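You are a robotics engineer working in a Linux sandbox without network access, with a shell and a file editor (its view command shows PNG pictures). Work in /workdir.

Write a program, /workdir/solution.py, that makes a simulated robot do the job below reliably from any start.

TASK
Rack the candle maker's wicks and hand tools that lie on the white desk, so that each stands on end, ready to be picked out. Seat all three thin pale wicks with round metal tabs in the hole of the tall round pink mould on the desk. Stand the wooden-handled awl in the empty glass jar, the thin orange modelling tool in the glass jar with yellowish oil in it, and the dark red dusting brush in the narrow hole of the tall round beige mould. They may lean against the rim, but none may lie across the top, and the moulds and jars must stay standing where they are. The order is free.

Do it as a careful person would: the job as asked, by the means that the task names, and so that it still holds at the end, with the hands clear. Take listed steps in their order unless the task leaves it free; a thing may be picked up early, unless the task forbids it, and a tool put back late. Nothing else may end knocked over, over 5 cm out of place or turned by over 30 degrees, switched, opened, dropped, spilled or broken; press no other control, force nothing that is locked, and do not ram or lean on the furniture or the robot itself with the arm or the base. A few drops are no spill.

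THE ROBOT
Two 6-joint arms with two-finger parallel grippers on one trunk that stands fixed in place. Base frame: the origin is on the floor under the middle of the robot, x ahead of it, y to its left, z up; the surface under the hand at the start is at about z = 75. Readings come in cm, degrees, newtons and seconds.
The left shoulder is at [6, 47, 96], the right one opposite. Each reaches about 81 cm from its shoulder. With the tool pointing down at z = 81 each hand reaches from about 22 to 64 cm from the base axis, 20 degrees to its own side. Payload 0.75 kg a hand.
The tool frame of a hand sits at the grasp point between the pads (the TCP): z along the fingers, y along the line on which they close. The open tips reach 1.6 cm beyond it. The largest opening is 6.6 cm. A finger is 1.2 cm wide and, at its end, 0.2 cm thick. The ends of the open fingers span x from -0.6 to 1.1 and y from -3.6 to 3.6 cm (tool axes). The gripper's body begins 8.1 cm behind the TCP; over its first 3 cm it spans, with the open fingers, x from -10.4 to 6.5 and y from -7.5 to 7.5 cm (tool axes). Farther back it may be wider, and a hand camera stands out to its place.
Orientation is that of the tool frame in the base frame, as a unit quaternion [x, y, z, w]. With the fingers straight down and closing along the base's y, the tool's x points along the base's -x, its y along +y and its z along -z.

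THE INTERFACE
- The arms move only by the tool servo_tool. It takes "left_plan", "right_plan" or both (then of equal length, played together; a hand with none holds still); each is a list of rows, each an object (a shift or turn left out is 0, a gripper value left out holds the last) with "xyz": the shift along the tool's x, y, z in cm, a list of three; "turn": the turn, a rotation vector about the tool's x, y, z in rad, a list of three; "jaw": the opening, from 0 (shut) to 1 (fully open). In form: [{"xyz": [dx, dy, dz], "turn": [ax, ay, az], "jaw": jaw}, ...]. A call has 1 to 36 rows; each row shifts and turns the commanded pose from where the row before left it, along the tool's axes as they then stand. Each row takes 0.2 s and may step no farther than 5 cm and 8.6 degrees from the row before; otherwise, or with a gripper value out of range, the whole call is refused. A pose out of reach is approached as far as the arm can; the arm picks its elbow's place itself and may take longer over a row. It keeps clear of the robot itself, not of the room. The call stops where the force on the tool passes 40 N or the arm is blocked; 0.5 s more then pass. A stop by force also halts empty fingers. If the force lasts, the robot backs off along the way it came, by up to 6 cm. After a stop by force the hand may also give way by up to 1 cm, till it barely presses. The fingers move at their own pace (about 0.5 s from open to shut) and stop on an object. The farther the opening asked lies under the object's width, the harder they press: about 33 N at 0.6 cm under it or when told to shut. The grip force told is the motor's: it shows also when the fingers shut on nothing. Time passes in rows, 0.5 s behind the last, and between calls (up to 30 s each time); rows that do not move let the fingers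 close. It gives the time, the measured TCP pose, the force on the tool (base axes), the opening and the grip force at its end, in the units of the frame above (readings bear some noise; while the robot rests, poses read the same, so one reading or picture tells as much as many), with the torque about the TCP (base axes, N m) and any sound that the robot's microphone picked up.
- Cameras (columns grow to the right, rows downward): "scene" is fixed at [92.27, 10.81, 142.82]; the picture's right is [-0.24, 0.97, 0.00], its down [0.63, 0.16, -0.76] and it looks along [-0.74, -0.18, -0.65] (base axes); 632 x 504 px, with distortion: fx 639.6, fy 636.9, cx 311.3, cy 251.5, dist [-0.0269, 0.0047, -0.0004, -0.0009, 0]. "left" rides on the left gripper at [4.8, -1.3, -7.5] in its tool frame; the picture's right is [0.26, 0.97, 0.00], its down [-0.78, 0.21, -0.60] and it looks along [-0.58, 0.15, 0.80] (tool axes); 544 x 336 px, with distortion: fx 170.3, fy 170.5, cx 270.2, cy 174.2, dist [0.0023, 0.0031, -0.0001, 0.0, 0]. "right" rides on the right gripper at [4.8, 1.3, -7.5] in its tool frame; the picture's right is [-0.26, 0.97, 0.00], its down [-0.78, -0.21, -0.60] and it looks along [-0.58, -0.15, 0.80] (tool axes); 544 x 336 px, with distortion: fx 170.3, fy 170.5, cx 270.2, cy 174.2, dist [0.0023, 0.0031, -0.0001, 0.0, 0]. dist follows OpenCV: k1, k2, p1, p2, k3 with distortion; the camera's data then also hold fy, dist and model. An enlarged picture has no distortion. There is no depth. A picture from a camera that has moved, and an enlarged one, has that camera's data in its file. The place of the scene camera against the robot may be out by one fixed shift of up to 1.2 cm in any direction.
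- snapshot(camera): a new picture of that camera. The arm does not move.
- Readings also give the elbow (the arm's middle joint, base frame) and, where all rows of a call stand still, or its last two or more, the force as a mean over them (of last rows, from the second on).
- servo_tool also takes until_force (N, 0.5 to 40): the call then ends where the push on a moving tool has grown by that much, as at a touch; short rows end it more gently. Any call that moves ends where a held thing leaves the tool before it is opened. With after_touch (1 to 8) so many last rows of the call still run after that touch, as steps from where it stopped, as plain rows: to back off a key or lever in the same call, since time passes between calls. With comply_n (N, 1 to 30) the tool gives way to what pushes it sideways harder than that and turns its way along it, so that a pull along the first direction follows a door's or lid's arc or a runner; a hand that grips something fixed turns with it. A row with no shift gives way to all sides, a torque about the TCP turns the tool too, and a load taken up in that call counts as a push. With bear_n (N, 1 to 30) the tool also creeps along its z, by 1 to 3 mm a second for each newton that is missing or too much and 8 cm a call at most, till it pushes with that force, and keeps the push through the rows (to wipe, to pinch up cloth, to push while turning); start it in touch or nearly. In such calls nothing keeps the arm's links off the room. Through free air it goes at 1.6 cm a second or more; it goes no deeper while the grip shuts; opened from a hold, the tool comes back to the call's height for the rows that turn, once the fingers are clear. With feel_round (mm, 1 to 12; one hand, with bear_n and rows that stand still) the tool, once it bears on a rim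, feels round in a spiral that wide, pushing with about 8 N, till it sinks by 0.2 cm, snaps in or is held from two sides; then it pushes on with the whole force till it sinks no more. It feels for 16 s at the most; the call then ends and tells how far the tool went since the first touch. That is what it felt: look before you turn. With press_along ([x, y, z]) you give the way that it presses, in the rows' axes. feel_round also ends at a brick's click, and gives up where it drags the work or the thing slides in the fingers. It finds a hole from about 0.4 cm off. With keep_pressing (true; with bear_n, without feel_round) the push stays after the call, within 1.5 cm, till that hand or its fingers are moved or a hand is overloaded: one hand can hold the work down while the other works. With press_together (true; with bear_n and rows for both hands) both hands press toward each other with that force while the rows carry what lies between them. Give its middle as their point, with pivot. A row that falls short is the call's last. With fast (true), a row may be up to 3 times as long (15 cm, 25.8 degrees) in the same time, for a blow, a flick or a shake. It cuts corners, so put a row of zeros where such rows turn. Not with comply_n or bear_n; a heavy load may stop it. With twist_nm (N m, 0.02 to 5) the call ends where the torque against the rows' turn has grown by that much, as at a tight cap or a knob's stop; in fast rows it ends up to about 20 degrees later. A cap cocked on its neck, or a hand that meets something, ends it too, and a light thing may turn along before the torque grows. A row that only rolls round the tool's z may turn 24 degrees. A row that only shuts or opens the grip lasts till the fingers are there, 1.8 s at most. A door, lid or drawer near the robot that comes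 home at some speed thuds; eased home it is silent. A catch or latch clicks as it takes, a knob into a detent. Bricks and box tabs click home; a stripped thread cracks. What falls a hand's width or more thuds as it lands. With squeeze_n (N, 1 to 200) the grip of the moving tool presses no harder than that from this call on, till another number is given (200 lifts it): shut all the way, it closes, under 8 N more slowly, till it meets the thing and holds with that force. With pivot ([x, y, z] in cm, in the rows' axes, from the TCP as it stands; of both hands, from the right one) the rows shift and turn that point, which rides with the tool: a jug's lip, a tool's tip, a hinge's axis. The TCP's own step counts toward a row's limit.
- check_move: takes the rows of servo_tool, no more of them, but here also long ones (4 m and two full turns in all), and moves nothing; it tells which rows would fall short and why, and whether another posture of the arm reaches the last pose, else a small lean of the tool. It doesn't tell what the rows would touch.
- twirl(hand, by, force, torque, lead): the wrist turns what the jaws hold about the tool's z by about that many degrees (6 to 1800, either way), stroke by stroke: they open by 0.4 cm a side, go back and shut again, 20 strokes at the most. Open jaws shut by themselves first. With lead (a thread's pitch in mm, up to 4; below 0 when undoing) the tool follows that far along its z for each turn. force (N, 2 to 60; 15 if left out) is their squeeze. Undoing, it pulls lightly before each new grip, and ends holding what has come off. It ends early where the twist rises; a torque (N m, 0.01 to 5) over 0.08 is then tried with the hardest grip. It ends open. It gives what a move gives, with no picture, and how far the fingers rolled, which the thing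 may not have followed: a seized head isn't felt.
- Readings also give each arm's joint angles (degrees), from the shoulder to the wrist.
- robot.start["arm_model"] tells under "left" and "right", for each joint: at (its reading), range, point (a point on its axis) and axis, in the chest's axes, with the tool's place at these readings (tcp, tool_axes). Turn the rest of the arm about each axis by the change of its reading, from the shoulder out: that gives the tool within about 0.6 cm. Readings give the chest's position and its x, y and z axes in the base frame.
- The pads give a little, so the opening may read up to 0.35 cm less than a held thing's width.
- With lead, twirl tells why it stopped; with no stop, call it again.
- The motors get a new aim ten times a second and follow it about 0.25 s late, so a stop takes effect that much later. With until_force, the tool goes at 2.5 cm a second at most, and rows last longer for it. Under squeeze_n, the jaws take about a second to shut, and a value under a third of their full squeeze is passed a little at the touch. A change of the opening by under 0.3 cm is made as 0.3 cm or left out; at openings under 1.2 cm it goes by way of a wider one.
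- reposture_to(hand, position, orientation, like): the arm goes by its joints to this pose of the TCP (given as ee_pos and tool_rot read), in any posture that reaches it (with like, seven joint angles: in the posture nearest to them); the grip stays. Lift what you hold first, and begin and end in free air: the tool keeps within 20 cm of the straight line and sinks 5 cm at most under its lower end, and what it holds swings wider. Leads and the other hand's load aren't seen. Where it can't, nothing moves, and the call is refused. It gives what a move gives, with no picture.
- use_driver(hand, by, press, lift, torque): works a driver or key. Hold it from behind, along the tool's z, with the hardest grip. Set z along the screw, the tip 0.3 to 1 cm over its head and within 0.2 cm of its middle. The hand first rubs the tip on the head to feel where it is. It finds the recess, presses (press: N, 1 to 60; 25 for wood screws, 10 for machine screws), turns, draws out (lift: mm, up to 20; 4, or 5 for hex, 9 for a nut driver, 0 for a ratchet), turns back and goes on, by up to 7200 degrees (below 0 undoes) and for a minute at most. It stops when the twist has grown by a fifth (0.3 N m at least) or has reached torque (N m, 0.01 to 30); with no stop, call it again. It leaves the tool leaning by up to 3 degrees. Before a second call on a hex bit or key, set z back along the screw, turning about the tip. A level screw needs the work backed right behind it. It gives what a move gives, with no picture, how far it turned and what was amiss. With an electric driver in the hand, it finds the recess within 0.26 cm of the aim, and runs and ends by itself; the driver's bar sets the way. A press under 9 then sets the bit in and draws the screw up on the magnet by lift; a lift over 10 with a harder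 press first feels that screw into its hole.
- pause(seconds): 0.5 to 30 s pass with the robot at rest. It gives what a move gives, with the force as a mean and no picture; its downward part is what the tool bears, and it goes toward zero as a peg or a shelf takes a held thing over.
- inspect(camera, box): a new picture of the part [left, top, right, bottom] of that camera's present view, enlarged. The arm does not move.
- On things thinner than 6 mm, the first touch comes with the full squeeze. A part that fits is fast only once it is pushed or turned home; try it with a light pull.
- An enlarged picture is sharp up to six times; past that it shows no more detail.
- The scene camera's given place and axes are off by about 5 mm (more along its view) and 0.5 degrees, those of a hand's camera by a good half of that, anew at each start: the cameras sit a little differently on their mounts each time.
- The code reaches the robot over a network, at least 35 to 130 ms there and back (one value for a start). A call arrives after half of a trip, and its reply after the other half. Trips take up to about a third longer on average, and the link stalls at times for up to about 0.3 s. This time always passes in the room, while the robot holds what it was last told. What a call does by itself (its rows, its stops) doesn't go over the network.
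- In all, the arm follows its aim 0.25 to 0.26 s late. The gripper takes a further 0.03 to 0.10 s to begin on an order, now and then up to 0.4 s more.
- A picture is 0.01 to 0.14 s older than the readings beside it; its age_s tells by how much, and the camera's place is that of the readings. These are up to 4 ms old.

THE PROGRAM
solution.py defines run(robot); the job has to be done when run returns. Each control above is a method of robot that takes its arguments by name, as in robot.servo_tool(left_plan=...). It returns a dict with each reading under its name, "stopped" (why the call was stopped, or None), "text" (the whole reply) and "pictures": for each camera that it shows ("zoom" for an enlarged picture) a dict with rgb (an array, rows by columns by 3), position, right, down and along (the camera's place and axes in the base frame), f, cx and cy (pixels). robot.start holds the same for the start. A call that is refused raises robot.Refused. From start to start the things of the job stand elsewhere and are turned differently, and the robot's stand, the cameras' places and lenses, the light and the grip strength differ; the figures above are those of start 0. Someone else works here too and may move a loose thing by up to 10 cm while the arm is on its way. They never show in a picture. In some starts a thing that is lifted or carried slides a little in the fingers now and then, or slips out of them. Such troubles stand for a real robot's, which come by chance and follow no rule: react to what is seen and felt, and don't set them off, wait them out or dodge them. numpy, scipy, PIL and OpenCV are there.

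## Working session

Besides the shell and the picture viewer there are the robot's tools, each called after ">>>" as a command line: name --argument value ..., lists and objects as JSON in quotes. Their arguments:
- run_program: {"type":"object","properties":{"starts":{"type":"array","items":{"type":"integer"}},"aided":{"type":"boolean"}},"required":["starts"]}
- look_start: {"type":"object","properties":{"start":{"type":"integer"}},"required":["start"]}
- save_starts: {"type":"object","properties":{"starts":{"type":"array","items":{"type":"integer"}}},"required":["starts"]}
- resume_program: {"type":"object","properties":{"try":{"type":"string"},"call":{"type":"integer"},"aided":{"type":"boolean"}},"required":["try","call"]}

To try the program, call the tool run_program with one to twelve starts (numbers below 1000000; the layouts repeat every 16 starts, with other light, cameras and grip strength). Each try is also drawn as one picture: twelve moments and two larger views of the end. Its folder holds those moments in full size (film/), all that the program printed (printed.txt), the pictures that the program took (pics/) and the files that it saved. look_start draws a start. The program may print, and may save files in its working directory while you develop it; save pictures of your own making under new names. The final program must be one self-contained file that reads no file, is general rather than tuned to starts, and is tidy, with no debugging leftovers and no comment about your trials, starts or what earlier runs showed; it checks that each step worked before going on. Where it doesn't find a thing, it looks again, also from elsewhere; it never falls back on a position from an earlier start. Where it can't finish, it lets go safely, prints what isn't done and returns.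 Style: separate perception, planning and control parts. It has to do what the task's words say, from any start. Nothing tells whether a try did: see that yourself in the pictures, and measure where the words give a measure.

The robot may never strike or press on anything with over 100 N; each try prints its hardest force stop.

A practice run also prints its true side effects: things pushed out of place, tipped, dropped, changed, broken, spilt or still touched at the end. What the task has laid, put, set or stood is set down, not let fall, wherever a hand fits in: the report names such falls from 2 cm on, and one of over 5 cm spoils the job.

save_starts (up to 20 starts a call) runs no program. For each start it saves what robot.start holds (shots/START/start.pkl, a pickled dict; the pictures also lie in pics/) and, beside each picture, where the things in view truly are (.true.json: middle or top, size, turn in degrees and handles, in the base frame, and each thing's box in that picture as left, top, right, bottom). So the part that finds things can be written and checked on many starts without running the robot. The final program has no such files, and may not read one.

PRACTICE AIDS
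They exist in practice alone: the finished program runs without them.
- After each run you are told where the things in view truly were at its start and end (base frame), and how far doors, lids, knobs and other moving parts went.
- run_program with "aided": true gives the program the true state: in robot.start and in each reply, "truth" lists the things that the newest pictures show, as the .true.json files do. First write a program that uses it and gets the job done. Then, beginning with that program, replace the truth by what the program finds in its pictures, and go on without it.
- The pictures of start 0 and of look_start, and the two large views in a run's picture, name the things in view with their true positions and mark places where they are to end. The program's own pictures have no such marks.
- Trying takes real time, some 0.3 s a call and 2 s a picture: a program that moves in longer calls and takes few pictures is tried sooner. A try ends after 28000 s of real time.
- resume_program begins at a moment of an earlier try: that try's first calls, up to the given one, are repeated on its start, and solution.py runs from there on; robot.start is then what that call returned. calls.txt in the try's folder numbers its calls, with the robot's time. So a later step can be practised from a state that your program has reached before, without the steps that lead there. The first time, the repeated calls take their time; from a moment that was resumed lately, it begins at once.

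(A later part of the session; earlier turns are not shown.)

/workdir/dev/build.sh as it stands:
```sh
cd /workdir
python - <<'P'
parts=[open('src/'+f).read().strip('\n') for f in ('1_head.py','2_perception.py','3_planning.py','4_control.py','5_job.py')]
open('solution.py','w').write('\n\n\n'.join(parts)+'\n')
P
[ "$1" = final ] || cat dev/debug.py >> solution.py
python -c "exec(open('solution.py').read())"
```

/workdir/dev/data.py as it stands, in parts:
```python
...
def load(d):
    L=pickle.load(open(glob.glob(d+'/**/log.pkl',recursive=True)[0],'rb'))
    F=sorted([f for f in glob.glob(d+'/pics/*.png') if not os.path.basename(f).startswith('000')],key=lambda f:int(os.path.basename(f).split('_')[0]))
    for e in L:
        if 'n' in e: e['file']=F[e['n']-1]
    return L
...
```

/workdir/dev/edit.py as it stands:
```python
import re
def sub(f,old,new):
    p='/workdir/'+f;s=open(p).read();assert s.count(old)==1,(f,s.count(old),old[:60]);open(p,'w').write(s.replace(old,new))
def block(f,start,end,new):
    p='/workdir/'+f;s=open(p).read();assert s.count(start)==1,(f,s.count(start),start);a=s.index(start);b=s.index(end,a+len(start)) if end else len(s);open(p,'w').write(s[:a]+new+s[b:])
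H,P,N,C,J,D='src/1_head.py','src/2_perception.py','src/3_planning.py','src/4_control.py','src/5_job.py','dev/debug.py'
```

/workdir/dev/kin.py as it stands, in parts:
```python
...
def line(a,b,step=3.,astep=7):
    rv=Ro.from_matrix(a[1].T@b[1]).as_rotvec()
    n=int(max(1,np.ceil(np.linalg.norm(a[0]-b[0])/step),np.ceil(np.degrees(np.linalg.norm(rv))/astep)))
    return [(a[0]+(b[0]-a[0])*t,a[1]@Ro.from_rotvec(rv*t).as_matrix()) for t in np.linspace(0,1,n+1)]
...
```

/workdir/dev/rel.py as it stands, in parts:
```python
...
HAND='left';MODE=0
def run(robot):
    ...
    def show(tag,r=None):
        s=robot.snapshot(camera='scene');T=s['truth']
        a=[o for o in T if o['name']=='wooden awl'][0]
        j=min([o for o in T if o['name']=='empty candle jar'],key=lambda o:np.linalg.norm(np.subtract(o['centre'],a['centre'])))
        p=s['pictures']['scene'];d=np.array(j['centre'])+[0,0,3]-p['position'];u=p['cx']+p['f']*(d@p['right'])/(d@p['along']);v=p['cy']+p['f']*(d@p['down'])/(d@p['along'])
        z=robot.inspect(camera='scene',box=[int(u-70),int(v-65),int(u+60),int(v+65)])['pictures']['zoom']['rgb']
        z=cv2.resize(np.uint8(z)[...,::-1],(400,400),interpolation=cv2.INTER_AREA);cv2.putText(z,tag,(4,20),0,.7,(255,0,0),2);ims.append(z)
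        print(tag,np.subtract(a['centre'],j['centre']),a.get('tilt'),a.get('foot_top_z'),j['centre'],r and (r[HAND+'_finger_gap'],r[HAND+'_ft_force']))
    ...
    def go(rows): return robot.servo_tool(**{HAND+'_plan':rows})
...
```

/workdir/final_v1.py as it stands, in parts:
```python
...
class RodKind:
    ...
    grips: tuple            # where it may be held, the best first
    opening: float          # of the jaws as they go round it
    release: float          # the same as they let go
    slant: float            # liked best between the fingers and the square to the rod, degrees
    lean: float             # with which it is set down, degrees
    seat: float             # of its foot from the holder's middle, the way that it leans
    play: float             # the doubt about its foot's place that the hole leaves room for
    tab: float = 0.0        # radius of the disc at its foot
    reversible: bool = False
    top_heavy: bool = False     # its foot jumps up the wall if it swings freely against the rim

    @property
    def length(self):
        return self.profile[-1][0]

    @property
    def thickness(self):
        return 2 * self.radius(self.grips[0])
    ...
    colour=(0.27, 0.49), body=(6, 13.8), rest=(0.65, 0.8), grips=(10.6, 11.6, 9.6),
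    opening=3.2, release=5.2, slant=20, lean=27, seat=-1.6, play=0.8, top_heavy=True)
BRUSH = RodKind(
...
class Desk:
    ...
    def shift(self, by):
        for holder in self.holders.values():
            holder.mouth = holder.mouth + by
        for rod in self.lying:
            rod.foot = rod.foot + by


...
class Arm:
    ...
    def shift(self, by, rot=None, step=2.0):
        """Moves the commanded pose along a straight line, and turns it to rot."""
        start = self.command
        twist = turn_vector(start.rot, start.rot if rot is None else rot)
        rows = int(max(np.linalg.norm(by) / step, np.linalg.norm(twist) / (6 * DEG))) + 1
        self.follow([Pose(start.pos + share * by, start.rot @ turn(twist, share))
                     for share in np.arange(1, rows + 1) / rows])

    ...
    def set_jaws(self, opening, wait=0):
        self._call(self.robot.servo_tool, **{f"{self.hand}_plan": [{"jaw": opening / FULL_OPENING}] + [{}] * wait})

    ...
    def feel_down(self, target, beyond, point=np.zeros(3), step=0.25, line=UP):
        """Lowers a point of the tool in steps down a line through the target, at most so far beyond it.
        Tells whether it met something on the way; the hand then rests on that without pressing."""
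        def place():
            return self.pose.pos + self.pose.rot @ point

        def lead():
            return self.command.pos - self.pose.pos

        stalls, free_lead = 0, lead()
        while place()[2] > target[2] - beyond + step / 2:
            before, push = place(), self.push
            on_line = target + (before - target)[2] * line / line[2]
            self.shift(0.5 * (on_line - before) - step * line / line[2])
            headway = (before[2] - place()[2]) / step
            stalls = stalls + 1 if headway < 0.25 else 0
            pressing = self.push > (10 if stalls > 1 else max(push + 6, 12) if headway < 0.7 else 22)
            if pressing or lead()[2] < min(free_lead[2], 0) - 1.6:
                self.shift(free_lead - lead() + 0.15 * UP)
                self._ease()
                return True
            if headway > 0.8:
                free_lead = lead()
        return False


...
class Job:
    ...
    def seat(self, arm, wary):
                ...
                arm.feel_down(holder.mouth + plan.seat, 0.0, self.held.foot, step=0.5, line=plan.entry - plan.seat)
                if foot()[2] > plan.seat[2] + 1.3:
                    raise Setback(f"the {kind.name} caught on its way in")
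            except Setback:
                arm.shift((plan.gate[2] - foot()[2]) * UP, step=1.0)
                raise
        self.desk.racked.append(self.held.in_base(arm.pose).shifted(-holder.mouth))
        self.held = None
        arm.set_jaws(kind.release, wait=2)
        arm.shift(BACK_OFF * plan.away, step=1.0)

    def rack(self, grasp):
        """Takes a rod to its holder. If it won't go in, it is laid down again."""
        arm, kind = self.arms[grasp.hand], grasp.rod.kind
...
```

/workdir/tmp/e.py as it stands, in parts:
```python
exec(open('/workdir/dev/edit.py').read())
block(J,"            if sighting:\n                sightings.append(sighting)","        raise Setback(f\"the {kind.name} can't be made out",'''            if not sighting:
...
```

>>> run_program --starts '[812,813,814,815,816,821]' --aided true

```text
start 812: the program ran to its end; ended at 72 s after 91 calls; force stops 0; side effects: none; picture: runs/076_start812/film.png
truly, at the start (base frame, cm): tabbed wick middle [27.0, 20.0, 75.3], turned -90.0 degrees; tall pink tulip mould middle [43.8, 21.1, 78.0], turned 163.0 degrees; tabbed wick middle [37.0, 12.0, 75.4], turned -90.0 degrees; tabbed wick middle [27.0, 28.0, 75.3], turned -90.0 degrees; wooden awl middle [35.7, 20.9, 75.7], turned 99.0 degrees; empty candle jar middle [49.4, -3.7, 78.4], turned 95.0 degrees; orange modelling tool middle [31.0, -3.8, 75.5], turned -147.0 degrees; empty candle jar middle [53.2, 16.9, 78.4], turned -174.0 degrees; dusting brush middle [39.5, -25.5, 75.6], turned 1.0 degrees; tall rosebud mould middle [43.7, -16.6, 78.0], turned 86.0 degrees; warming plate cord middle [59.9, -24.0, 75.7]; warming plate middle [68.8, 26.3, 80.4], turned -88.0 degrees
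truly, at the end (base frame, cm): tabbed wick middle [27.0, 20.0, 75.3], turned -90.0 degrees; tall pink tulip mould middle [43.8, 21.1, 78.0], turned 163.0 degrees; tabbed wick middle [37.0, 12.0, 75.4], turned -90.0 degrees; tabbed wick middle [27.0, 28.0, 75.3], turned -90.0 degrees; wooden awl middle [49.4, -5.1, 81.2], turned 82.0 degrees; empty candle jar middle [49.2, -3.6, 78.4], turned 100.0 degrees; orange modelling tool middle [31.0, -3.8, 75.5], turned -147.0 degrees; empty candle jar middle [53.2, 16.9, 78.4], turned -174.0 degrees; dusting brush middle [39.5, -25.5, 75.6], turned 1.0 degrees; tall rosebud mould middle [43.7, -16.6, 78.0], turned 86.0 degrees; warming plate cord middle [59.9, -24.0, 75.7]; fan button middle [70.4, 4.1, 77.9], slid to -0.0 (shut 0.0, open 0.2); blue hand fan middle [72.5, 4.7, 76.8], turned -74.0 degrees; fan rotor middle [77.3, 6.1, 76.8], turned to 0.0 degrees (shut 0.0, open 360.0); dial middle [70.0, -39.0, 79.8], turned to 0.0 degrees (shut 0.0, open 355.0); kitchen timer middle [70.0, -39.0, 76.7], turned -90.0 degrees
truly, parts that move: fan button slides from 0 (shut) to 2 (open) mm: -0 at the start, -0 to -0 on the way, -0 at the end; fan rotor turns from 0 (shut) to 360 (open) degrees: 0 at the start, 0 to 0 on the way, 0 at the end; dial turns from 0 (shut) to 355 (open) degrees: 0 at the start, 0 to 0 on the way, 0 at the end; wick case lid turns from 0 (shut) to 125 (open) degrees: -0 at the start, -0 to -0 on the way, -0 at the end
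first [-1.86e+00 -2.00e-02  6.10e-01  2.62e+01]
nge(1, rows + 1) / rows])
                 ^^^^^^^^^^^^^^^^^^^^^^^^^^^^^^^^^^^^^^^^^^^^
  File "solution.py", line 1293, in follow
    raise Setback(f"the {self.hand} arm fell short of its aim")
<run_path>.Setback: the left arm fell short of its aim

start 813: the program ran to its end; ended at 105 s after 116 calls; force stops 0; side effects: none; picture: runs/076_start813/film.png
truly, at the start (base frame, cm): tabbed wick middle [27.0, 20.0, 75.3], turned -90.0 degrees; tall pink tulip mould middle [41.9, 22.3, 78.0], turned 168.0 degrees; tabbed wick middle [37.0, 12.0, 75.4], turned -90.0 degrees; tabbed wick middle [27.0, 28.0, 75.3], turned -90.0 degrees; wooden awl middle [28.8, 4.8, 75.7], turned 39.0 degrees; empty candle jar middle [51.4, -1.3, 78.4], turned 7.0 degrees; orange modelling tool middle [33.1, -11.1, 75.5], turned -73.0 degrees; empty candle jar middle [53.2, 9.5, 78.4], turned 85.0 degrees; dusting brush middle [44.7, -28.2, 75.6], turned 38.0 degrees; tall rosebud mould middle [47.6, -16.9, 78.0], turned -92.0 degrees; warming plate middle [68.8, 26.3, 80.4], turned -88.0 degrees; warming plate cord middle [59.9, -24.0, 75.7]; fan button middle [70.4, 4.1, 77.9], slid to -0.0 (shut 0.0, open 0.2); blue hand fan middle [72.5, 4.7, 76.8], turned -74.0 degrees
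truly, at the end (base frame, cm): tall pink tulip mould middle [42.6, 22.7, 78.0], turned 170.0 degrees; tabbed wick middle [37.0, 12.0, 75.4], turned -90.0 degrees; tabbed wick middle [27.0, 28.0, 75.3], turned -90.0 degrees; wooden awl middle [47.5, -2.3, 81.2], turned -11.0 degrees; empty candle jar middle [48.9, -3.1, 78.4], turned 9.0 degrees; orange modelling tool middle [33.1, -11.1, 75.5], turned -73.0 degrees; empty candle jar middle [53.2, 9.5, 78.4], turned 85.0 degrees; dusting brush middle [44.7, -28.2, 75.6], turned 38.0 degrees; tall rosebud mould middle [47.6, -16.9, 78.0], turned -92.0 degrees; fan button middle [70.4, 4.1, 77.9], slid to -0.0 (shut 0.0, open 0.2); warming plate cord middle [59.9, -24.0, 75.7]; blue hand fan middle [72.5, 4.7, 76.8], turned -74.0 degrees; fan rotor middle [77.3, 6.1, 76.8], turned to 0.0 degrees (shut 0.0, open 360.0); warming plate middle [68.8, 26.3, 80.4], turned -88.0 degrees
truly, parts that move: fan button slides from 0 (shut) to 2 (open) mm: -0 at the start, -0 to -0 on the way, -0 at the end; fan rotor turns from 0 (shut) to 360 (open) degrees: 0 at the start, 0 to 0 on the way, 0 at the end; dial turns from 0 (shut) to 355 (open) degrees: 0 at the start, 0 to 0 on the way, 0 at the end
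first [-1.37 -0.2   0.21 26.28]
~~~~~~~~~^^^^^^^^^^^^^^^^^^^^^^^^^^^^^^^^^^^^^^^^^^^
  File "solution.py", line 1275, in _call
    raise Setback(self.reply["stopped"])
<run_path>.Setback: stopped in row 6 (left hand): the arm was blocked; the commanded pose is now the measured one

start 814: the program ran to its end; ended at 114 s after 129 calls; force stops 0; side effects: none; picture: runs/076_start814/film.png
truly, at the start (base frame, cm): tabbed wick middle [32.0, 20.0, 75.3], turned -90.0 degrees; tall pink tulip mould middle [52.8, 23.4, 78.0], turned 14.0 degrees; tabbed wick middle [42.0, 12.0, 75.4], turned -90.0 degrees; tabbed wick middle [32.0, 28.0, 75.3], turned -90.0 degrees; wooden awl middle [31.6, 9.7, 75.7], turned 72.0 degrees; empty candle jar middle [49.0, -4.4, 78.4], turned 74.0 degrees; orange modelling tool middle [36.3, -5.4, 75.5], turned -147.0 degrees; empty candle jar middle [56.7, 8.9, 78.4], turned -75.0 degrees; dusting brush middle [32.8, -22.5, 75.6], turned 38.0 degrees; tall rosebud mould middle [54.4, -15.4, 78.0], turned 87.0 degrees; warming plate middle [73.8, 26.3, 80.4], turned -88.0 degrees; warming plate cord middle [64.9, -24.0, 75.7]
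truly, at the end (base frame, cm): tabbed wick middle [32.0, 20.0, 75.3], turned -90.0 degrees; tall pink tulip mould middle [52.8, 23.4, 78.0], turned 14.0 degrees; tabbed wick middle [42.0, 12.0, 75.4], turned -90.0 degrees; tabbed wick middle [32.0, 28.0, 75.3], turned -90.0 degrees; wooden awl middle [47.9, -0.1, 81.2], turned -44.0 degrees; empty candle jar middle [49.3, -0.8, 78.4], turned 96.0 degrees; orange modelling tool middle [36.3, -5.4, 75.5], turned -147.0 degrees; empty candle jar middle [56.7, 8.9, 78.4], turned -75.0 degrees; dusting brush middle [32.8, -22.5, 75.6], turned 38.0 degrees; tall rosebud mould middle [54.4, -15.4, 78.0], turned 87.0 degrees; fan button middle [75.4, 4.1, 77.9], slid to -0.0 (shut 0.0, open 0.2); warming plate cord middle [64.9, -24.0, 75.7]; blue hand fan middle [77.5, 4.7, 76.8], turned -74.0 degrees; warming plate middle [73.8, 26.3, 80.4], turned -88.0 degrees; fan rotor middle [82.3, 6.1, 76.8], turned to 0.0 degrees (shut 0.0, open 360.0)
truly, parts that move: fan button slides from 0 (shut) to 2 (open) mm: -0 at the start, -0 to -0 on the way, -0 at the end; fan rotor turns from 0 (shut) to 360 (open) degrees: 0 at the start, 0 to 0 on the way, 0 at the end
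first [-1.74 -0.11  0.45 27.04]
nge(1, rows + 1) / rows])
                 ^^^^^^^^^^^^^^^^^^^^^^^^^^^^^^^^^^^^^^^^^^^^
  File "solution.py", line 1293, in follow
    raise Setback(f"the {self.hand} arm fell short of its aim")
<run_path>.Setback: the left arm fell short of its aim

start 815: the program ran to its end; ended at 100 s after 129 calls; force stops 2, the hardest at 40 N; side effects: none; picture: runs/076_start815/film.png
truly, at the start (base frame, cm): tabbed wick middle [27.0, 20.0, 75.3], turned -90.0 degrees; tall pink tulip mould middle [49.0, 23.5, 78.0], turned 70.0 degrees; tabbed wick middle [37.0, 12.0, 75.4], turned -90.0 degrees; tabbed wick middle [27.0, 28.0, 75.3], turned -90.0 degrees; wooden awl middle [26.5, 2.6, 75.7], turned -98.0 degrees; empty candle jar middle [54.2, 1.9, 78.4], turned -90.0 degrees; orange modelling tool middle [44.8, -7.7, 75.5], turned -7.0 degrees; empty candle jar middle [54.3, 11.8, 78.4], turned -82.0 degrees; dusting brush middle [37.1, -35.9, 75.6], turned -70.0 degrees; tall rosebud mould middle [50.1, -15.1, 78.0], turned 106.0 degrees; warming plate middle [68.8, 26.3, 80.4], turned -88.0 degrees; warming plate cord middle [59.9, -24.0, 75.7]; fan button middle [70.4, 4.1, 77.9], slid to -0.0 (shut 0.0, open 0.2)
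truly, at the end (base frame, cm): tall pink tulip mould middle [49.0, 23.5, 78.0], turned 70.0 degrees; tabbed wick middle [37.0, 12.0, 75.4], turned -90.0 degrees; tabbed wick middle [27.0, 28.0, 75.3], turned -90.0 degrees; wooden awl middle [52.1, -0.5, 81.2], turned 55.0 degrees; empty candle jar middle [53.4, 0.4, 78.4], turned -87.0 degrees; orange modelling tool middle [44.8, -7.7, 75.5], turned -7.0 degrees; empty candle jar middle [54.3, 11.8, 78.4], turned -82.0 degrees; dusting brush middle [37.1, -35.9, 75.6], turned -70.0 degrees; tall rosebud mould middle [50.1, -15.1, 78.0], turned 106.0 degrees; fan button middle [70.4, 4.1, 77.9], slid to -0.0 (shut 0.0, open 0.2); blue hand fan middle [72.5, 4.7, 76.8], turned -74.0 degrees; warming plate cord middle [59.9, -24.0, 75.7]; fan rotor middle [77.3, 6.1, 76.8], turned to 0.0 degrees (shut 0.0, open 360.0); warming plate middle [68.8, 26.3, 80.4], turned -88.0 degrees; wick case lid middle [86.8, -20.5, 78.5], turned to -0.0 degrees (shut 0.0, open 125.0); dial middle [70.0, -39.0, 79.8], turned to 0.0 degrees (shut 0.0, open 355.0)
truly, parts that move: fan button slides from 0 (shut) to 2 (open) mm: -0 at the start, -0 to -0 on the way, -0 at the end; fan rotor turns from 0 (shut) to 360 (open) degrees: 0 at the start, 0 to 0 on the way, 0 at the end; wick case lid turns from 0 (shut) to 125 (open) degrees: -0 at the start, -0 to -0 on the way, -0 at the end; dial turns from 0 (shut) to 355 (open) degrees: 0 at the start, 0 to 0 on the way, 0 at the end
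Trying again: stopped in row 1 (left hand): the force on the tool passed its limit at 40 N (the readings are from after the stop); the commanded pose is now the measured one
first [-1.31 -0.13 -0.13 25.46]
ion.py", line 1275, in _call
    raise Setback(self.reply["stopped"])
<run_path>.Setback: stopped in row 2 (left hand): the force on the tool passed its limit at 40 N (the readings are from after the stop); the commanded pose is now the measured one

start 816: the program ran to its end; ended at 116 s after 119 calls; force stops 0; side effects: candle jar tipped; candle jar was pushed out of place; candle jar was pushed out of place; candle jar is still touched; something was spilt; candle jar does not stay where it was left; picture: runs/076_start816/film.png
truly, at the start (base frame, cm): tabbed wick middle [27.0, 20.0, 75.3], turned -90.0 degrees; tall pink tulip mould middle [41.8, 21.4, 78.0], turned -148.0 degrees; tabbed wick middle [37.0, 12.0, 75.4], turned -90.0 degrees; tabbed wick middle [27.0, 28.0, 75.3], turned -90.0 degrees; wooden awl middle [24.3, 5.0, 75.7], turned -96.0 degrees; empty candle jar middle [50.3, -5.6, 78.4], turned -169.0 degrees; orange modelling tool middle [34.2, -11.8, 75.5], turned -89.0 degrees; empty candle jar middle [49.4, 7.4, 78.4], turned -178.0 degrees; dusting brush middle [24.8, -21.8, 75.6], turned -86.0 degrees; tall rosebud mould middle [46.7, -23.8, 78.0], turned 87.0 degrees; warming plate cord middle [59.9, -24.0, 75.7]; warming plate middle [68.8, 26.3, 80.4], turned -88.0 degrees
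truly, at the end (base frame, cm): tabbed wick middle [27.0, 20.0, 75.3], turned -90.0 degrees; tall pink tulip mould middle [41.8, 21.4, 78.0], turned -148.0 degrees; tabbed wick middle [37.0, 12.0, 75.4], turned -90.0 degrees; tabbed wick middle [27.0, 28.0, 75.3], turned -90.0 degrees; wooden awl middle [52.1, 4.0, 81.2], turned -49.0 degrees; empty candle jar middle [52.7, 2.5, 78.4], turned 173.0 degrees; orange modelling tool middle [34.2, -11.8, 75.5], turned -89.0 degrees; empty candle jar middle [49.1, 7.5, 79.2], turned 178.0 degrees; dusting brush middle [24.8, -21.8, 75.6], turned -86.0 degrees; tall rosebud mould middle [46.7, -23.8, 78.0], turned 87.0 degrees; fan button middle [70.4, 4.1, 77.9], slid to -0.0 (shut 0.0, open 0.2); blue hand fan middle [72.5, 4.7, 76.8], turned -74.0 degrees; warming plate middle [68.8, 26.3, 80.4], turned -88.0 degrees; fan rotor middle [77.3, 6.1, 76.8], turned to 0.0 degrees (shut 0.0, open 360.0); warming plate cord middle [59.9, -24.0, 75.7]
truly, parts that move: fan rotor turns from 0 (shut) to 360 (open) degrees: 0 at the start, 0 to 0 on the way, 0 at the end; dial turns from 0 (shut) to 355 (open) degrees: 0 at the start, 0 to 0 on the way, 0 at the end; wick case lid turns from 0 (shut) to 125 (open) degrees: -0 at the start, -0 to -0 on the way, -0 at the end; fan button slides from 0 (shut) to 2 (open) mm: -0 at the start, -0 to -0 on the way, -0 at the end
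first [-1.59 -0.12  0.29 29.39]
0 0.0 0.9 | 1 0.0 0.1 | 2 0.0 | 3 0.4 | 6

start 821: the program ran to its end; ended at 113 s after 126 calls; force stops 1, the hardest at 40 N; side effects: candle jar was pushed out of place; picture: runs/076_start821/film.png
truly, at the start (base frame, cm): tabbed wick middle [27.0, 30.0, 75.3], turned -90.0 degrees; tall pink tulip mould middle [53.3, 32.2, 78.0], turned 34.0 degrees; tabbed wick middle [37.0, 22.0, 75.4], turned -90.0 degrees; tabbed wick middle [27.0, 38.0, 75.3], turned -90.0 degrees; wooden awl middle [31.3, 14.0, 75.7], turned 172.0 degrees; empty candle jar middle [48.2, 6.4, 78.4], turned 43.0 degrees; orange modelling tool middle [31.2, 3.7, 75.5], turned -162.0 degrees; empty candle jar middle [49.4, 20.5, 78.4], turned 178.0 degrees; dusting brush middle [32.3, -28.5, 75.6], turned -91.0 degrees; tall rosebud mould middle [51.0, -5.7, 78.0], turned 12.0 degrees; warming plate middle [68.8, 36.3, 80.4], turned -88.0 degrees; warming plate cord middle [59.9, -14.0, 75.7]; fan button middle [70.4, 14.1, 77.9], slid to -0.0 (shut 0.0, open 0.2)
truly, at the end (base frame, cm): tabbed wick middle [27.0, 30.0, 75.3], turned -90.0 degrees; tall pink tulip mould middle [53.3, 32.2, 78.0], turned 34.0 degrees; tabbed wick middle [37.0, 22.0, 75.4], turned -90.0 degrees; tabbed wick middle [27.0, 38.0, 75.3], turned -90.0 degrees; wooden awl middle [47.4, 14.4, 81.2], turned -53.0 degrees; empty candle jar middle [48.4, 13.3, 78.4], turned 71.0 degrees; orange modelling tool middle [31.2, 3.7, 75.5], turned -162.0 degrees; empty candle jar middle [49.4, 20.5, 78.4], turned 178.0 degrees; dusting brush middle [32.3, -28.5, 75.6], turned -91.0 degrees; tall rosebud mould middle [51.0, -5.7, 78.0], turned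 12.0 degrees; fan button middle [70.4, 14.1, 77.9], slid to -0.0 (shut 0.0, open 0.2); blue hand fan middle [72.5, 14.7, 76.8], turned -74.0 degrees; warming plate middle [68.8, 36.3, 80.4], turned -88.0 degrees; fan rotor middle [77.3, 16.1, 76.8], turned to 0.0 degrees (shut 0.0, open 360.0); warming plate cord middle [59.9, -14.0, 75.7]
truly, parts that move: fan button slides from 0 (shut) to 2 (open) mm: -0 at the start, -0 to -0 on the way, -0 at the end; fan rotor turns from 0 (shut) to 360 (open) degrees: 0 at the start, 0 to 0 on the way, 0 at the end; dial turns from 0 (shut) to 355 (open) degrees: 0 at the start, 0 to 0 on the way, 0 at the end
Trying again: the awl is not where it was seen
first [-1.65 -0.03  0.31 28.06]
ion.py", line 1275, in _call
    raise Setback(self.reply["stopped"])
<run_path>.Setback: stopped in row 4 (left hand): the force on the tool passed its limit at 40 N (the readings are from after the stop); the commanded pose is now the measured one
```

```bash
cd /workdir && python - <<'E'
import json,glob,numpy as np
np.set_printoptions(precision=2,suppress=True,linewidth=200)
print('mode f side h lean sidelean gap z r az jarmove')
for f in sorted(glob.glob('runs/076_*/rel.json')): print(f[5:17]);print(np.array(json.load(open(f))))
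E
sed -n 1,75p runs/076_start815/calls.txt | tr '\n' ';'; ls runs/076_start815/pics | grep png | head -50 | tr '\n' ' '; python -c "import mujoco" ; python -c "import pybullet"
```

```text
mode f side h lean sidelean gap z r az jarmove
076_start812
[[  0.    -1.86  -0.02   0.61  26.13  -1.82   1.37  81.2    1.56 -20.19   0.  ]
 [  1.    -1.45  -0.35   0.09  27.06   5.28   1.37  81.2    1.51  37.59   0.  ]]
076_start813
[[  0.    -1.37  -0.2    0.21  26.27  -0.67   1.37  81.2    1.53   1.61   0.  ]
 [  1.    -2.64   0.17  -0.12  25.58   1.81   1.39  81.3    1.73  49.99   1.28]
 [  2.    -1.96  -0.48  -0.17  31.65  -2.07   1.01  81.2    1.51 -22.41   0.  ]
 [  3.    -2.58  -0.31  -0.15  30.47  -0.86   1.37  81.2    1.61 -59.74   0.1 ]]
076_start814
[[ 0.   -1.74 -0.11  0.45 27.04  0.08  1.37 81.2   1.5   3.81  0.  ]
 [ 1.   -2.39  0.04 -0.21 23.88 -0.31  1.37 81.3   1.44 33.69  1.63]
 [ 2.   -2.14 -0.23 -0.13 33.81 -1.39  1.37 81.2   1.6   0.    0.61]
 [ 3.   -1.82  0.35 -0.3  27.79 -0.43  1.41 81.2   1.49 42.27  0.51]
 [ 0.   -1.24 -0.45 -0.19 24.34  0.4   1.41 81.2   1.56 39.81  0.1 ]
 [ 1.   -1.88  0.27  0.29 25.6   2.76  1.37 81.2   1.57 63.43  0.14]]
076_start815
[[  0.    -1.31  -0.13  -0.13  25.31  -2.59   1.36  81.2    1.49 -17.73   0.  ]
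 [  1.    -2.03  -0.49  -0.37  24.59  -1.48   1.42  81.2    1.58 -25.3    1.97]]
076_start816
[[  0.    -1.59  -0.12   0.29  29.39   0.21   1.38  81.2    1.5   -3.81   0.  ]
 [  1.    -2.13  -0.46   0.01  24.26  -1.95   1.35  81.3    1.66 -32.74   0.8 ]
 [  2.    -2.27   0.36   0.04  30.18   0.33   1.14  81.2    1.43  24.78   0.28]
 [  3.    -2.71   0.24  -0.14  30.56   1.37   1.38  81.6    0.94  32.01   1.1 ]
 [  0.    -2.91   0.33   0.06  24.91  -3.55   1.38  82.1    0.1  -90.     2.3 ]
 [  1.    -1.43   0.08   0.18  23.26   3.53   0.83  81.2    1.48  61.7    0.54]]
076_start821
[[  0.    -1.65  -0.03   0.31  28.06   0.26   1.35  81.2    1.5    3.81   0.  ]
 [  1.    -1.8   -0.45  -0.11  23.92   1.23   1.35  81.2    1.53 -11.31   1.2 ]
 [  2.    -1.71  -0.04   0.46  30.55  -1.36   1.33  81.2    1.41   8.13   0.5 ]
 [  3.    -2.1   -0.02  -0.12  32.41  -2.31   1.33  81.2    1.5   -3.81   0.3 ]
 [  0.    -1.21  -0.12   0.2   24.03   0.96   1.3   81.2    1.49  42.27   0.  ]]
1 0.2 s check_move;2 2.0 s servo_tool;3 2.0 s check_move;4 4.2 s servo_tool;5 4.3 s inspect;6 4.4 s inspect;7 4.5 s inspect;8 4.6 s inspect;9 4.7 s inspect;10 4.8 s inspect;11 4.8 s inspect;12 5.1 s inspect;13 5.2 s inspect;14 5.3 s inspect;15 5.3 s inspect;16 7.9 s check_move;17 10.8 s servo_tool;18 11.6 s servo_tool;19 11.7 s snapshot;20 11.8 s inspect;21 12.7 s servo_tool;22 12.8 s snapshot;23 12.8 s inspect;24 13.7 s servo_tool;25 14.7 s servo_tool;26 15.8 s servo_tool;27 16.8 s servo_tool;28 16.9 s snapshot;29 17.0 s inspect;30 18.0 s servo_tool;31 18.8 s servo_tool;32 19.6 s servo_tool;33 20.4 s servo_tool;34 21.5 s servo_tool;35 22.3 s servo_tool;36 23.7 s servo_tool;37 23.8 s check_move;38 26.7 s servo_tool;39 26.8 s inspect;40 26.9 s inspect;41 27.0 s inspect;42 27.1 s inspect;43 27.2 s inspect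;44 27.3 s inspect;45 27.3 s inspect;46 27.4 s inspect;47 27.5 s inspect;48 27.6 s inspect;49 27.7 s inspect;50 29.6 s check_move;51 33.1 s servo_tool;52 34.0 s servo_tool;53 34.1 s snapshot;54 34.2 s inspect;55 35.2 s servo_tool;56 36.1 s servo_tool;57 37.3 s servo_tool;58 38.1 s servo_tool;59 38.2 s snapshot;60 38.3 s inspect;61 39.5 s servo_tool;62 40.4 s servo_tool;63 41.1 s servo_tool;64 41.9 s servo_tool;65 42.7 s servo_tool;66 43.5 s servo_tool;67 44.5 s servo_tool;68 45.3 s servo_tool;69 46.1 s servo_tool;70 47.3 s servo_tool;71 49.1 s servo_tool;72 49.3 s check_move;73 54.2 s servo_tool;74 54.3 s inspect;75 54.5 s inspect;000_left.png 000_right.png 000_scene.png 005_zoom.png 006_zoom.png 007_zoom.png 008_zoom.png 009_zoom.png 010_zoom.png 011_zoom.png 012_zoom.png 014_zoom.png 015_zoom.png 016_zoom.png 021_left.png 022_zoom.png 024_left.png 025_zoom.png 031_left.png 032_zoom.png 043_zoom.png 044_zoom.png 045_zoom.png 046_zoom.png 047_zoom.png 048_zoom.png 049_zoom.png 051_zoom.png 052_zoom.png 053_zoom.png 054_zoom.png 059_left.png 060_zoom.png 066_left.png 067_zoom.png 084_zoom.png 085_zoom.png 086_zoom.png 087_zoom.png 091_right.png 092_zoom.png 093_right.png 095_zoom.png 103_zoom.png 104_right.png 105_zoom.png 106_right.png 107_zoom.png Traceback (most recent call last):
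  File "<string>", line 1, in <module>
    import pybullet
ModuleNotFoundError: No module named 'pybullet'
```

View /workdir/runs/076_start815/film.png

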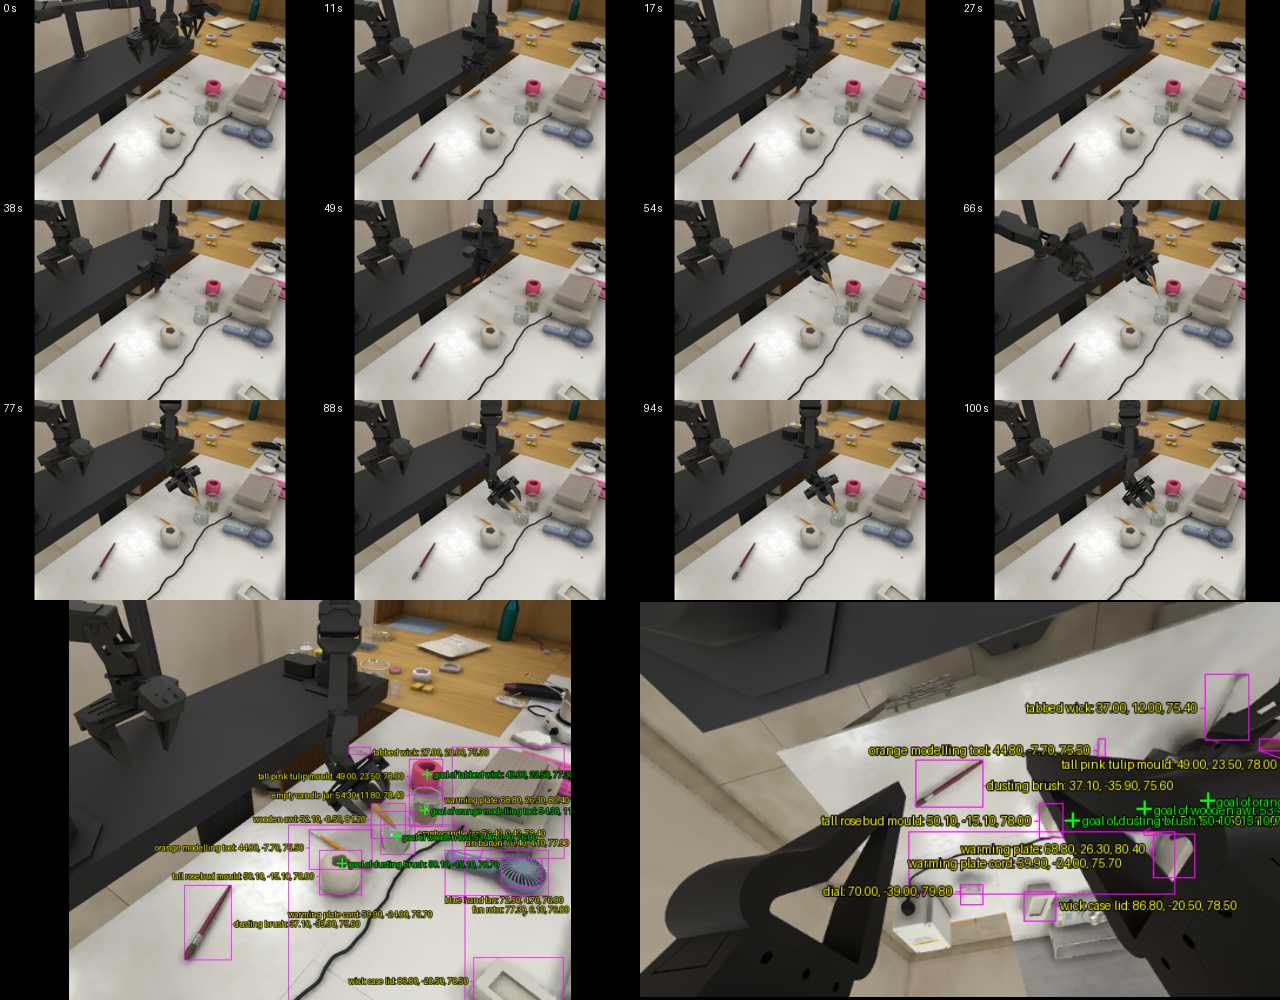

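```bash
cd /workdir && python - <<'E'
s=open('dev/rel.py').read()
s=s.replace("""    else:
        for o in""","""    elif MODE==2:
        show('open',go([{'jaw':5.2/6.6},{},{}]))
        for o in (3.2,5.2,2.8,5.2,2.4,5.2): show('%.1f'%o,go([{'jaw':o/6.6},{}]))
    elif MODE==3:
        R=Rotation.from_quat(s[HAND+'_tool_rot']).as_matrix();w=np.array([-.47,-.88,0]);a=np.array([-.235,-.348,.914])
        ax=np.cross([0,0,1],w)*np.radians(DL);arm=3.0*a
        d=Rotation.from_rotvec(ax).apply(arm)-arm-[0,0,0.055*DL]
        r=go([{'xyz':((d@R)/2).tolist(),'turn':((ax@R)/2).tolist()}]*2);show('leant',r)
        print(np.degrees(np.arccos((Rotation.from_quat(r[HAND+'_tool_rot']).as_matrix()@(a@R))[2])))
        show('open',go([{'jaw':5.2/6.6},{},{}]))
    else:
        for o in""").replace("MODE=0\n","MODE=0;DL=4\n")
open('dev/rel.py','w').write(s)
open('solution.py','w').write(s.replace('MODE=0;','MODE=2;'))
E
```

```text
(no output)
```

>>> resume_program --try "073_start815" --call 449 --aided true

```text
start 815: the program ran to its end; ended at 385 s after 23 calls; force stops 0; side effects: none; picture: runs/077_start815/film.png
truly, at the start (base frame, cm): tabbed wick middle [27.0, 20.0, 75.3], turned -90.0 degrees; tall pink tulip mould middle [49.0, 23.5, 78.0], turned 70.0 degrees; tabbed wick middle [37.0, 12.0, 75.4], turned -90.0 degrees; tabbed wick middle [27.0, 28.0, 75.3], turned -90.0 degrees; wooden awl middle [26.5, 2.6, 75.7], turned -98.0 degrees; empty candle jar middle [54.2, 1.9, 78.4], turned -90.0 degrees; orange modelling tool middle [44.8, -7.7, 75.5], turned -7.0 degrees; empty candle jar middle [54.3, 11.8, 78.4], turned -82.0 degrees; dusting brush middle [37.1, -35.9, 75.6], turned -70.0 degrees; tall rosebud mould middle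 [50.1, -15.1, 78.0], turned 106.0 degrees; warming plate middle [68.8, 26.3, 80.4], turned -88.0 degrees; warming plate cord middle [59.9, -24.0, 75.7]; fan button middle [70.4, 4.1, 77.9], slid to -0.0 (shut 0.0, open 0.2)
truly, at the end (base frame, cm): tabbed wick middle [49.5, 23.1, 82.0], turned 46.0 degrees; tall pink tulip mould middle [49.0, 23.5, 78.0], turned 70.0 degrees; tabbed wick middle [48.9, 25.3, 82.0], turned 153.0 degrees; tabbed wick middle [48.3, 23.4, 82.0], turned -1.0 degrees; wooden awl middle [52.8, 1.3, 81.2], turned 34.0 degrees; empty candle jar middle [54.2, 1.9, 78.4], turned -90.0 degrees; orange modelling tool middle [51.8, 10.7, 82.5], turned 20.0 degrees; empty candle jar middle [54.3, 11.8, 78.4], turned -82.0 degrees; dusting brush middle [37.1, -35.9, 75.6], turned -70.0 degrees; tall rosebud mould middle [50.1, -15.1, 78.0], turned 106.0 degrees; fan button middle [70.4, 4.1, 77.9], slid to -0.0 (shut 0.0, open 0.2); blue hand fan middle [72.5, 4.7, 76.8], turned -74.0 degrees; warming plate cord middle [59.9, -24.0, 75.7]; fan rotor middle [77.3, 6.1, 76.8], turned to 0.0 degrees (shut 0.0, open 360.0); warming plate middle [68.8, 26.3, 80.4], turned -88.0 degrees; wick case lid middle [86.8, -20.5, 78.5], turned to -0.0 degrees (shut 0.0, open 125.0)
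truly, parts that move: fan button slides from 0 (shut) to 2 (open) mm: -0 at the start, -0 to -0 on the way, -0 at the end; fan rotor turns from 0 (shut) to 360 (open) degrees: 0 at the start, 0 to 0 on the way, 0 at the end; wick case lid turns from 0 (shut) to 125 (open) degrees: -0 at the start, -0 to -0 on the way, -0 at the end
[[ 0.26 -0.56  0.79]
 [-0.45 -0.79 -0.42]
 [ 0.86 -0.24 -0.46]] [52.68, 1.72, 84.67]
held [-0.9 -1.7  4. ] 92 [75.8, 89.0] [54.2, 1.9, 78.4] (1.34, [-3.2, 1.0, 5.6])
open [-1.  -1.8  3.5] 99 [76.3, 87.6] [54.2, 1.9, 78.4] (5.25, [-4.6, 6.0, 4.1])
3.2 [-1.3 -0.8  2.8] 118 [75.0, 87.3] [54.2, 1.9, 78.4] (3.23, [-2.8, 5.5, 5.6])
5.2 [-1.3 -0.8  2.8] 118 [75.0, 87.3] [54.2, 1.9, 78.4] (5.25, [0.6, -2.0, 2.5])
2.8 [-1.3 -0.7  2.8] 118 [75.0, 87.3] [54.2, 1.9, 78.4] (2.85, [0.6, -1.3, 3.0])
5.2 [-1.3 -0.7  2.8] 118 [75.0, 87.3] [54.2, 1.9, 78.4] (5.25, [-1.8, 2.9, 4.4])
2.4 [-1.4 -0.6  2.8] 115 [75.0, 87.4] [54.2, 1.9, 78.4] (2.43, [-2.1, 5.2, 4.6])
5.2 [-1.4 -0.6  2.8] 115 [75.0, 87.4] [54.2, 1.9, 78.4] (5.25, [-2.5, 2.7, 2.8])
```

```bash
cd /workdir && sed 's/MODE=0;/MODE=3;/' dev/rel.py > solution.py
```

```text
(no output)
```

>>> resume_program --try "073_start815" --call 449 --aided true

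```text
start 815: the program ran to its end; ended at 379 s after 8 calls; force stops 0; side effects: none; picture: runs/078_start815/film.png
truly, at the start (base frame, cm): tabbed wick middle [27.0, 20.0, 75.3], turned -90.0 degrees; tall pink tulip mould middle [49.0, 23.5, 78.0], turned 70.0 degrees; tabbed wick middle [37.0, 12.0, 75.4], turned -90.0 degrees; tabbed wick middle [27.0, 28.0, 75.3], turned -90.0 degrees; wooden awl middle [26.5, 2.6, 75.7], turned -98.0 degrees; empty candle jar middle [54.2, 1.9, 78.4], turned -90.0 degrees; orange modelling tool middle [44.8, -7.7, 75.5], turned -7.0 degrees; empty candle jar middle [54.3, 11.8, 78.4], turned -82.0 degrees; dusting brush middle [37.1, -35.9, 75.6], turned -70.0 degrees; tall rosebud mould middle [50.1, -15.1, 78.0], turned 106.0 degrees; warming plate middle [68.8, 26.3, 80.4], turned -88.0 degrees; warming plate cord middle [59.9, -24.0, 75.7]; fan button middle [70.4, 4.1, 77.9], slid to -0.0 (shut 0.0, open 0.2)
truly, at the end (base frame, cm): tabbed wick middle [49.5, 23.1, 82.0], turned 46.0 degrees; tall pink tulip mould middle [49.0, 23.5, 78.0], turned 70.0 degrees; tabbed wick middle [48.9, 25.3, 82.0], turned 153.0 degrees; tabbed wick middle [48.3, 23.4, 82.0], turned -1.0 degrees; wooden awl middle [53.4, 0.6, 81.2], turned 53.0 degrees; empty candle jar middle [54.2, 1.9, 78.4], turned -90.0 degrees; orange modelling tool middle [51.8, 10.7, 82.5], turned 20.0 degrees; empty candle jar middle [54.3, 11.8, 78.4], turned -82.0 degrees; dusting brush middle [37.1, -35.9, 75.6], turned -70.0 degrees; tall rosebud mould middle [50.1, -15.1, 78.0], turned 106.0 degrees; fan button middle [70.4, 4.1, 77.9], slid to -0.0 (shut 0.0, open 0.2); blue hand fan middle [72.5, 4.7, 76.8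], turned -74.0 degrees; warming plate cord middle [59.9, -24.0, 75.7]; fan rotor middle [77.3, 6.1, 76.8], turned to 0.0 degrees (shut 0.0, open 360.0); warming plate middle [68.8, 26.3, 80.4], turned -88.0 degrees; wick case lid middle [86.8, -20.5, 78.5], turned to -0.0 degrees (shut 0.0, open 125.0)
truly, parts that move: fan button slides from 0 (shut) to 2 (open) mm: -0 at the start, -0 to -0 on the way, -0 at the end; fan rotor turns from 0 (shut) to 360 (open) degrees: 0 at the start, 0 to 0 on the way, 0 at the end; wick case lid turns from 0 (shut) to 125 (open) degrees: -0 at the start, -0 to -0 on the way, -0 at the end
[[ 0.26 -0.56  0.79]
 [-0.45 -0.79 -0.42]
 [ 0.86 -0.24 -0.46]] [52.68, 1.72, 84.67]
held [-0.9 -1.7  4. ] 92 [75.8, 89.0] [54.2, 1.9, 78.4] (1.34, [-3.2, 1.0, 5.6])
leant [-0.9 -1.4  3.3] 92 [75.3, 88.1] [54.2, 1.9, 78.4] (1.34, [-9.2, 15.6, 5.4])
27.909936108539064
open [-0.8 -1.3  2.8] 95 [75.2, 87.2] [54.2, 1.9, 78.4] (5.25, [-8.3, 11.6, 6.1])
```

```bash
cd /workdir && cat > solution.py <<'E'
import numpy as np
from scipy.spatial.transform import Rotation
def run(robot):
    r=robot.start;R=Rotation.from_quat(r['left_tool_rot']).as_matrix()
    print(r['left_joint angles'],R[:,2].round(2))
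    for i in range(6):
        print(r['left_ee_pos'],r['left_ft_force'],r['left_torque'],r.get('stopped') and 'STOP')
        if r.get('stopped') or r['left_ft_force'][2]>30: break
        r=robot.servo_tool(left_plan=[{'xyz':(np.array([0,0,-.25])@R).tolist()}])
E
```

```text
(no output)
```

>>> resume_program --try "076_start815" --call 30 --aided true

```text
start 815: the program ran to its end; ended at 23 s after 6 calls; force stops 0; side effects: none; picture: runs/079_start815/film.png
truly, at the start (base frame, cm): tabbed wick middle [27.0, 20.0, 75.3], turned -90.0 degrees; tall pink tulip mould middle [49.0, 23.5, 78.0], turned 70.0 degrees; tabbed wick middle [37.0, 12.0, 75.4], turned -90.0 degrees; tabbed wick middle [27.0, 28.0, 75.3], turned -90.0 degrees; wooden awl middle [26.5, 2.6, 75.7], turned -98.0 degrees; empty candle jar middle [54.2, 1.9, 78.4], turned -90.0 degrees; orange modelling tool middle [44.8, -7.7, 75.5], turned -7.0 degrees; empty candle jar middle [54.3, 11.8, 78.4], turned -82.0 degrees; dusting brush middle [37.1, -35.9, 75.6], turned -70.0 degrees; tall rosebud mould middle [50.1, -15.1, 78.0], turned 106.0 degrees; warming plate middle [68.8, 26.3, 80.4], turned -88.0 degrees; warming plate cord middle [59.9, -24.0, 75.7]; fan button middle [70.4, 4.1, 77.9], slid to -0.0 (shut 0.0, open 0.2)
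truly, at the end (base frame, cm): tabbed wick middle [27.0, 20.0, 75.3], turned -90.0 degrees; tall pink tulip mould middle [49.0, 23.5, 78.0], turned 70.0 degrees; tabbed wick middle [37.0, 12.0, 75.4], turned -90.0 degrees; tabbed wick middle [27.0, 28.0, 75.3], turned -90.0 degrees; wooden awl middle [26.5, 2.6, 75.7], turned -98.0 degrees; empty candle jar middle [54.2, 1.9, 78.4], turned -90.0 degrees; orange modelling tool middle [44.8, -7.7, 75.5], turned -7.0 degrees; empty candle jar middle [54.3, 11.8, 78.4], turned -82.0 degrees; dusting brush middle [37.1, -35.9, 75.6], turned -70.0 degrees; tall rosebud mould middle [50.1, -15.1, 78.0], turned 106.0 degrees; fan button middle [70.4, 4.1, 77.9], slid to -0.0 (shut 0.0, open 0.2)
truly, parts that move: fan button slides from 0 (shut) to 2 (open) mm: -0 at the start, -0 to -0 on the way, -0 at the end
[57.0, 30.1, 0.0, 108.8, 23.8, 28.4, 120.9] [-0.03 -0.31 -0.95]
[27.24, 7.27, 77.37] [-3.2, 2.5, 6.4] [0.26, 0.23, -0.11] None
[27.23, 7.32, 77.03] [-3.2, 4.7, 5.4] [0.28, 0.23, -0.16] None
[27.36, 7.29, 76.86] [0.0, 0.1, 5.7] [0.28, 0.25, -0.13] None
[27.38, 7.29, 76.85] [-0.1, 1.1, 10.7] [0.28, 0.39, -0.2] None
[27.41, 7.28, 76.84] [-1.7, 5.0, 16.2] [0.41, 0.53, -0.31] None
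[27.43, 7.25, 76.82] [-3.0, 8.6, 20.6] [0.47, 0.71, -0.34] None
```

```bash
cd /workdir && cat > solution.py <<'E'
def run(robot):
    r=robot.start
    print(r['left_ee_pos'],r['left_ft_force'],r['left_torque'],r['left_finger_gap'],r['left_joint angles'],r.get('stopped') and 'STOP')
    robot.snapshot(camera='left')
E
```

```text
(no output)
```

>>> resume_program --try "076_start815" --call 33 --aided true

```text
start 815: the program ran to its end; ended at 20 s after 1 calls; force stops 0; side effects: none; picture: runs/080_start815/film.png
truly, at the start (base frame, cm): tabbed wick middle [27.0, 20.0, 75.3], turned -90.0 degrees; tall pink tulip mould middle [49.0, 23.5, 78.0], turned 70.0 degrees; tabbed wick middle [37.0, 12.0, 75.4], turned -90.0 degrees; tabbed wick middle [27.0, 28.0, 75.3], turned -90.0 degrees; wooden awl middle [26.5, 2.6, 75.7], turned -98.0 degrees; empty candle jar middle [54.2, 1.9, 78.4], turned -90.0 degrees; orange modelling tool middle [44.8, -7.7, 75.5], turned -7.0 degrees; empty candle jar middle [54.3, 11.8, 78.4], turned -82.0 degrees; dusting brush middle [37.1, -35.9, 75.6], turned -70.0 degrees; tall rosebud mould middle [50.1, -15.1, 78.0], turned 106.0 degrees; warming plate middle [68.8, 26.3, 80.4], turned -88.0 degrees; warming plate cord middle [59.9, -24.0, 75.7]; fan button middle [70.4, 4.1, 77.9], slid to -0.0 (shut 0.0, open 0.2)
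truly, at the end (base frame, cm): tabbed wick middle [27.0, 20.0, 75.3], turned -90.0 degrees; tall pink tulip mould middle [49.0, 23.5, 78.0], turned 70.0 degrees; tabbed wick middle [37.0, 12.0, 75.4], turned -90.0 degrees; tabbed wick middle [27.0, 28.0, 75.3], turned -90.0 degrees; wooden awl middle [26.5, 2.6, 75.7], turned -98.0 degrees; empty candle jar middle [54.2, 1.9, 78.4], turned -90.0 degrees; orange modelling tool middle [44.8, -7.7, 75.5], turned -7.0 degrees; empty candle jar middle [54.3, 11.8, 78.4], turned -82.0 degrees; dusting brush middle [37.1, -35.9, 75.6], turned -70.0 degrees; tall rosebud mould middle [50.1, -15.1, 78.0], turned 106.0 degrees; fan button middle [70.4, 4.1, 77.9], slid to -0.0 (shut 0.0, open 0.2)
truly, parts that move: fan button slides from 0 (shut) to 2 (open) mm: -0 at the start, -0 to -0 on the way, -0 at the end
[27.35, 7.26, 76.82] [-14.3, 22.0, 18.7] [-0.01, 0.06, -0.05] 3.31 [56.8, 31.1, 0.0, 108.3, 24.1, 28.5, 120.1] None
```

```bash
cd /workdir && python - <<'E'
exec(open('/workdir/dev/edit.py').read())
sub(H,"""    reversible: bool = False
""","""    nudge: float = 0.0      # opening to which the jaws come back once, to free a foot that hangs on the wall
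    reversible: bool = False
""")
sub(H,"opening=3.2, release=5.2, slant=20, lean=27, seat=-1.6, play=0.8, top_heavy=True)",
      "opening=3.2, release=5.2, slant=20, lean=29, seat=-1.9, play=0.8, nudge=2.9, top_heavy=True)")
sub(J,"""        arm.set_jaws(kind.release, wait=2)
""","""        arm.set_jaws(kind.release, wait=2)
        if kind.nudge:
            arm.set_jaws(kind.nudge, wait=1)
            arm.set_jaws(kind.release, wait=2)
""")
sub(C,"self.shift(0.5 * (on_line - before) - step * line / line[2])","self.shift((0.0 if stalls else 0.5) * (on_line - before) - step * line / line[2])")
E
sh dev/build.sh final; diff final_v1.py solution.py; md5sum solution.py
```

```text
60a61
>     nudge: float = 0.0      # opening to which the jaws come back once, to free a foot that hangs on the wall
97c98
<     opening=3.2, release=5.2, slant=20, lean=27, seat=-1.6, play=0.8, top_heavy=True)
---
>     opening=3.2, release=5.2, slant=20, lean=29, seat=-1.9, play=0.8, nudge=2.9, top_heavy=True)
1379c1380
<             self.shift(0.5 * (on_line - before) - step * line / line[2])
---
>             self.shift((0.0 if stalls else 0.5) * (on_line - before) - step * line / line[2])
1702a1704,1706
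>         if kind.nudge:
>             arm.set_jaws(kind.nudge, wait=1)
>             arm.set_jaws(kind.release, wait=2)
634a5e4518cd187b9a6e825804cd297d  solution.py
```

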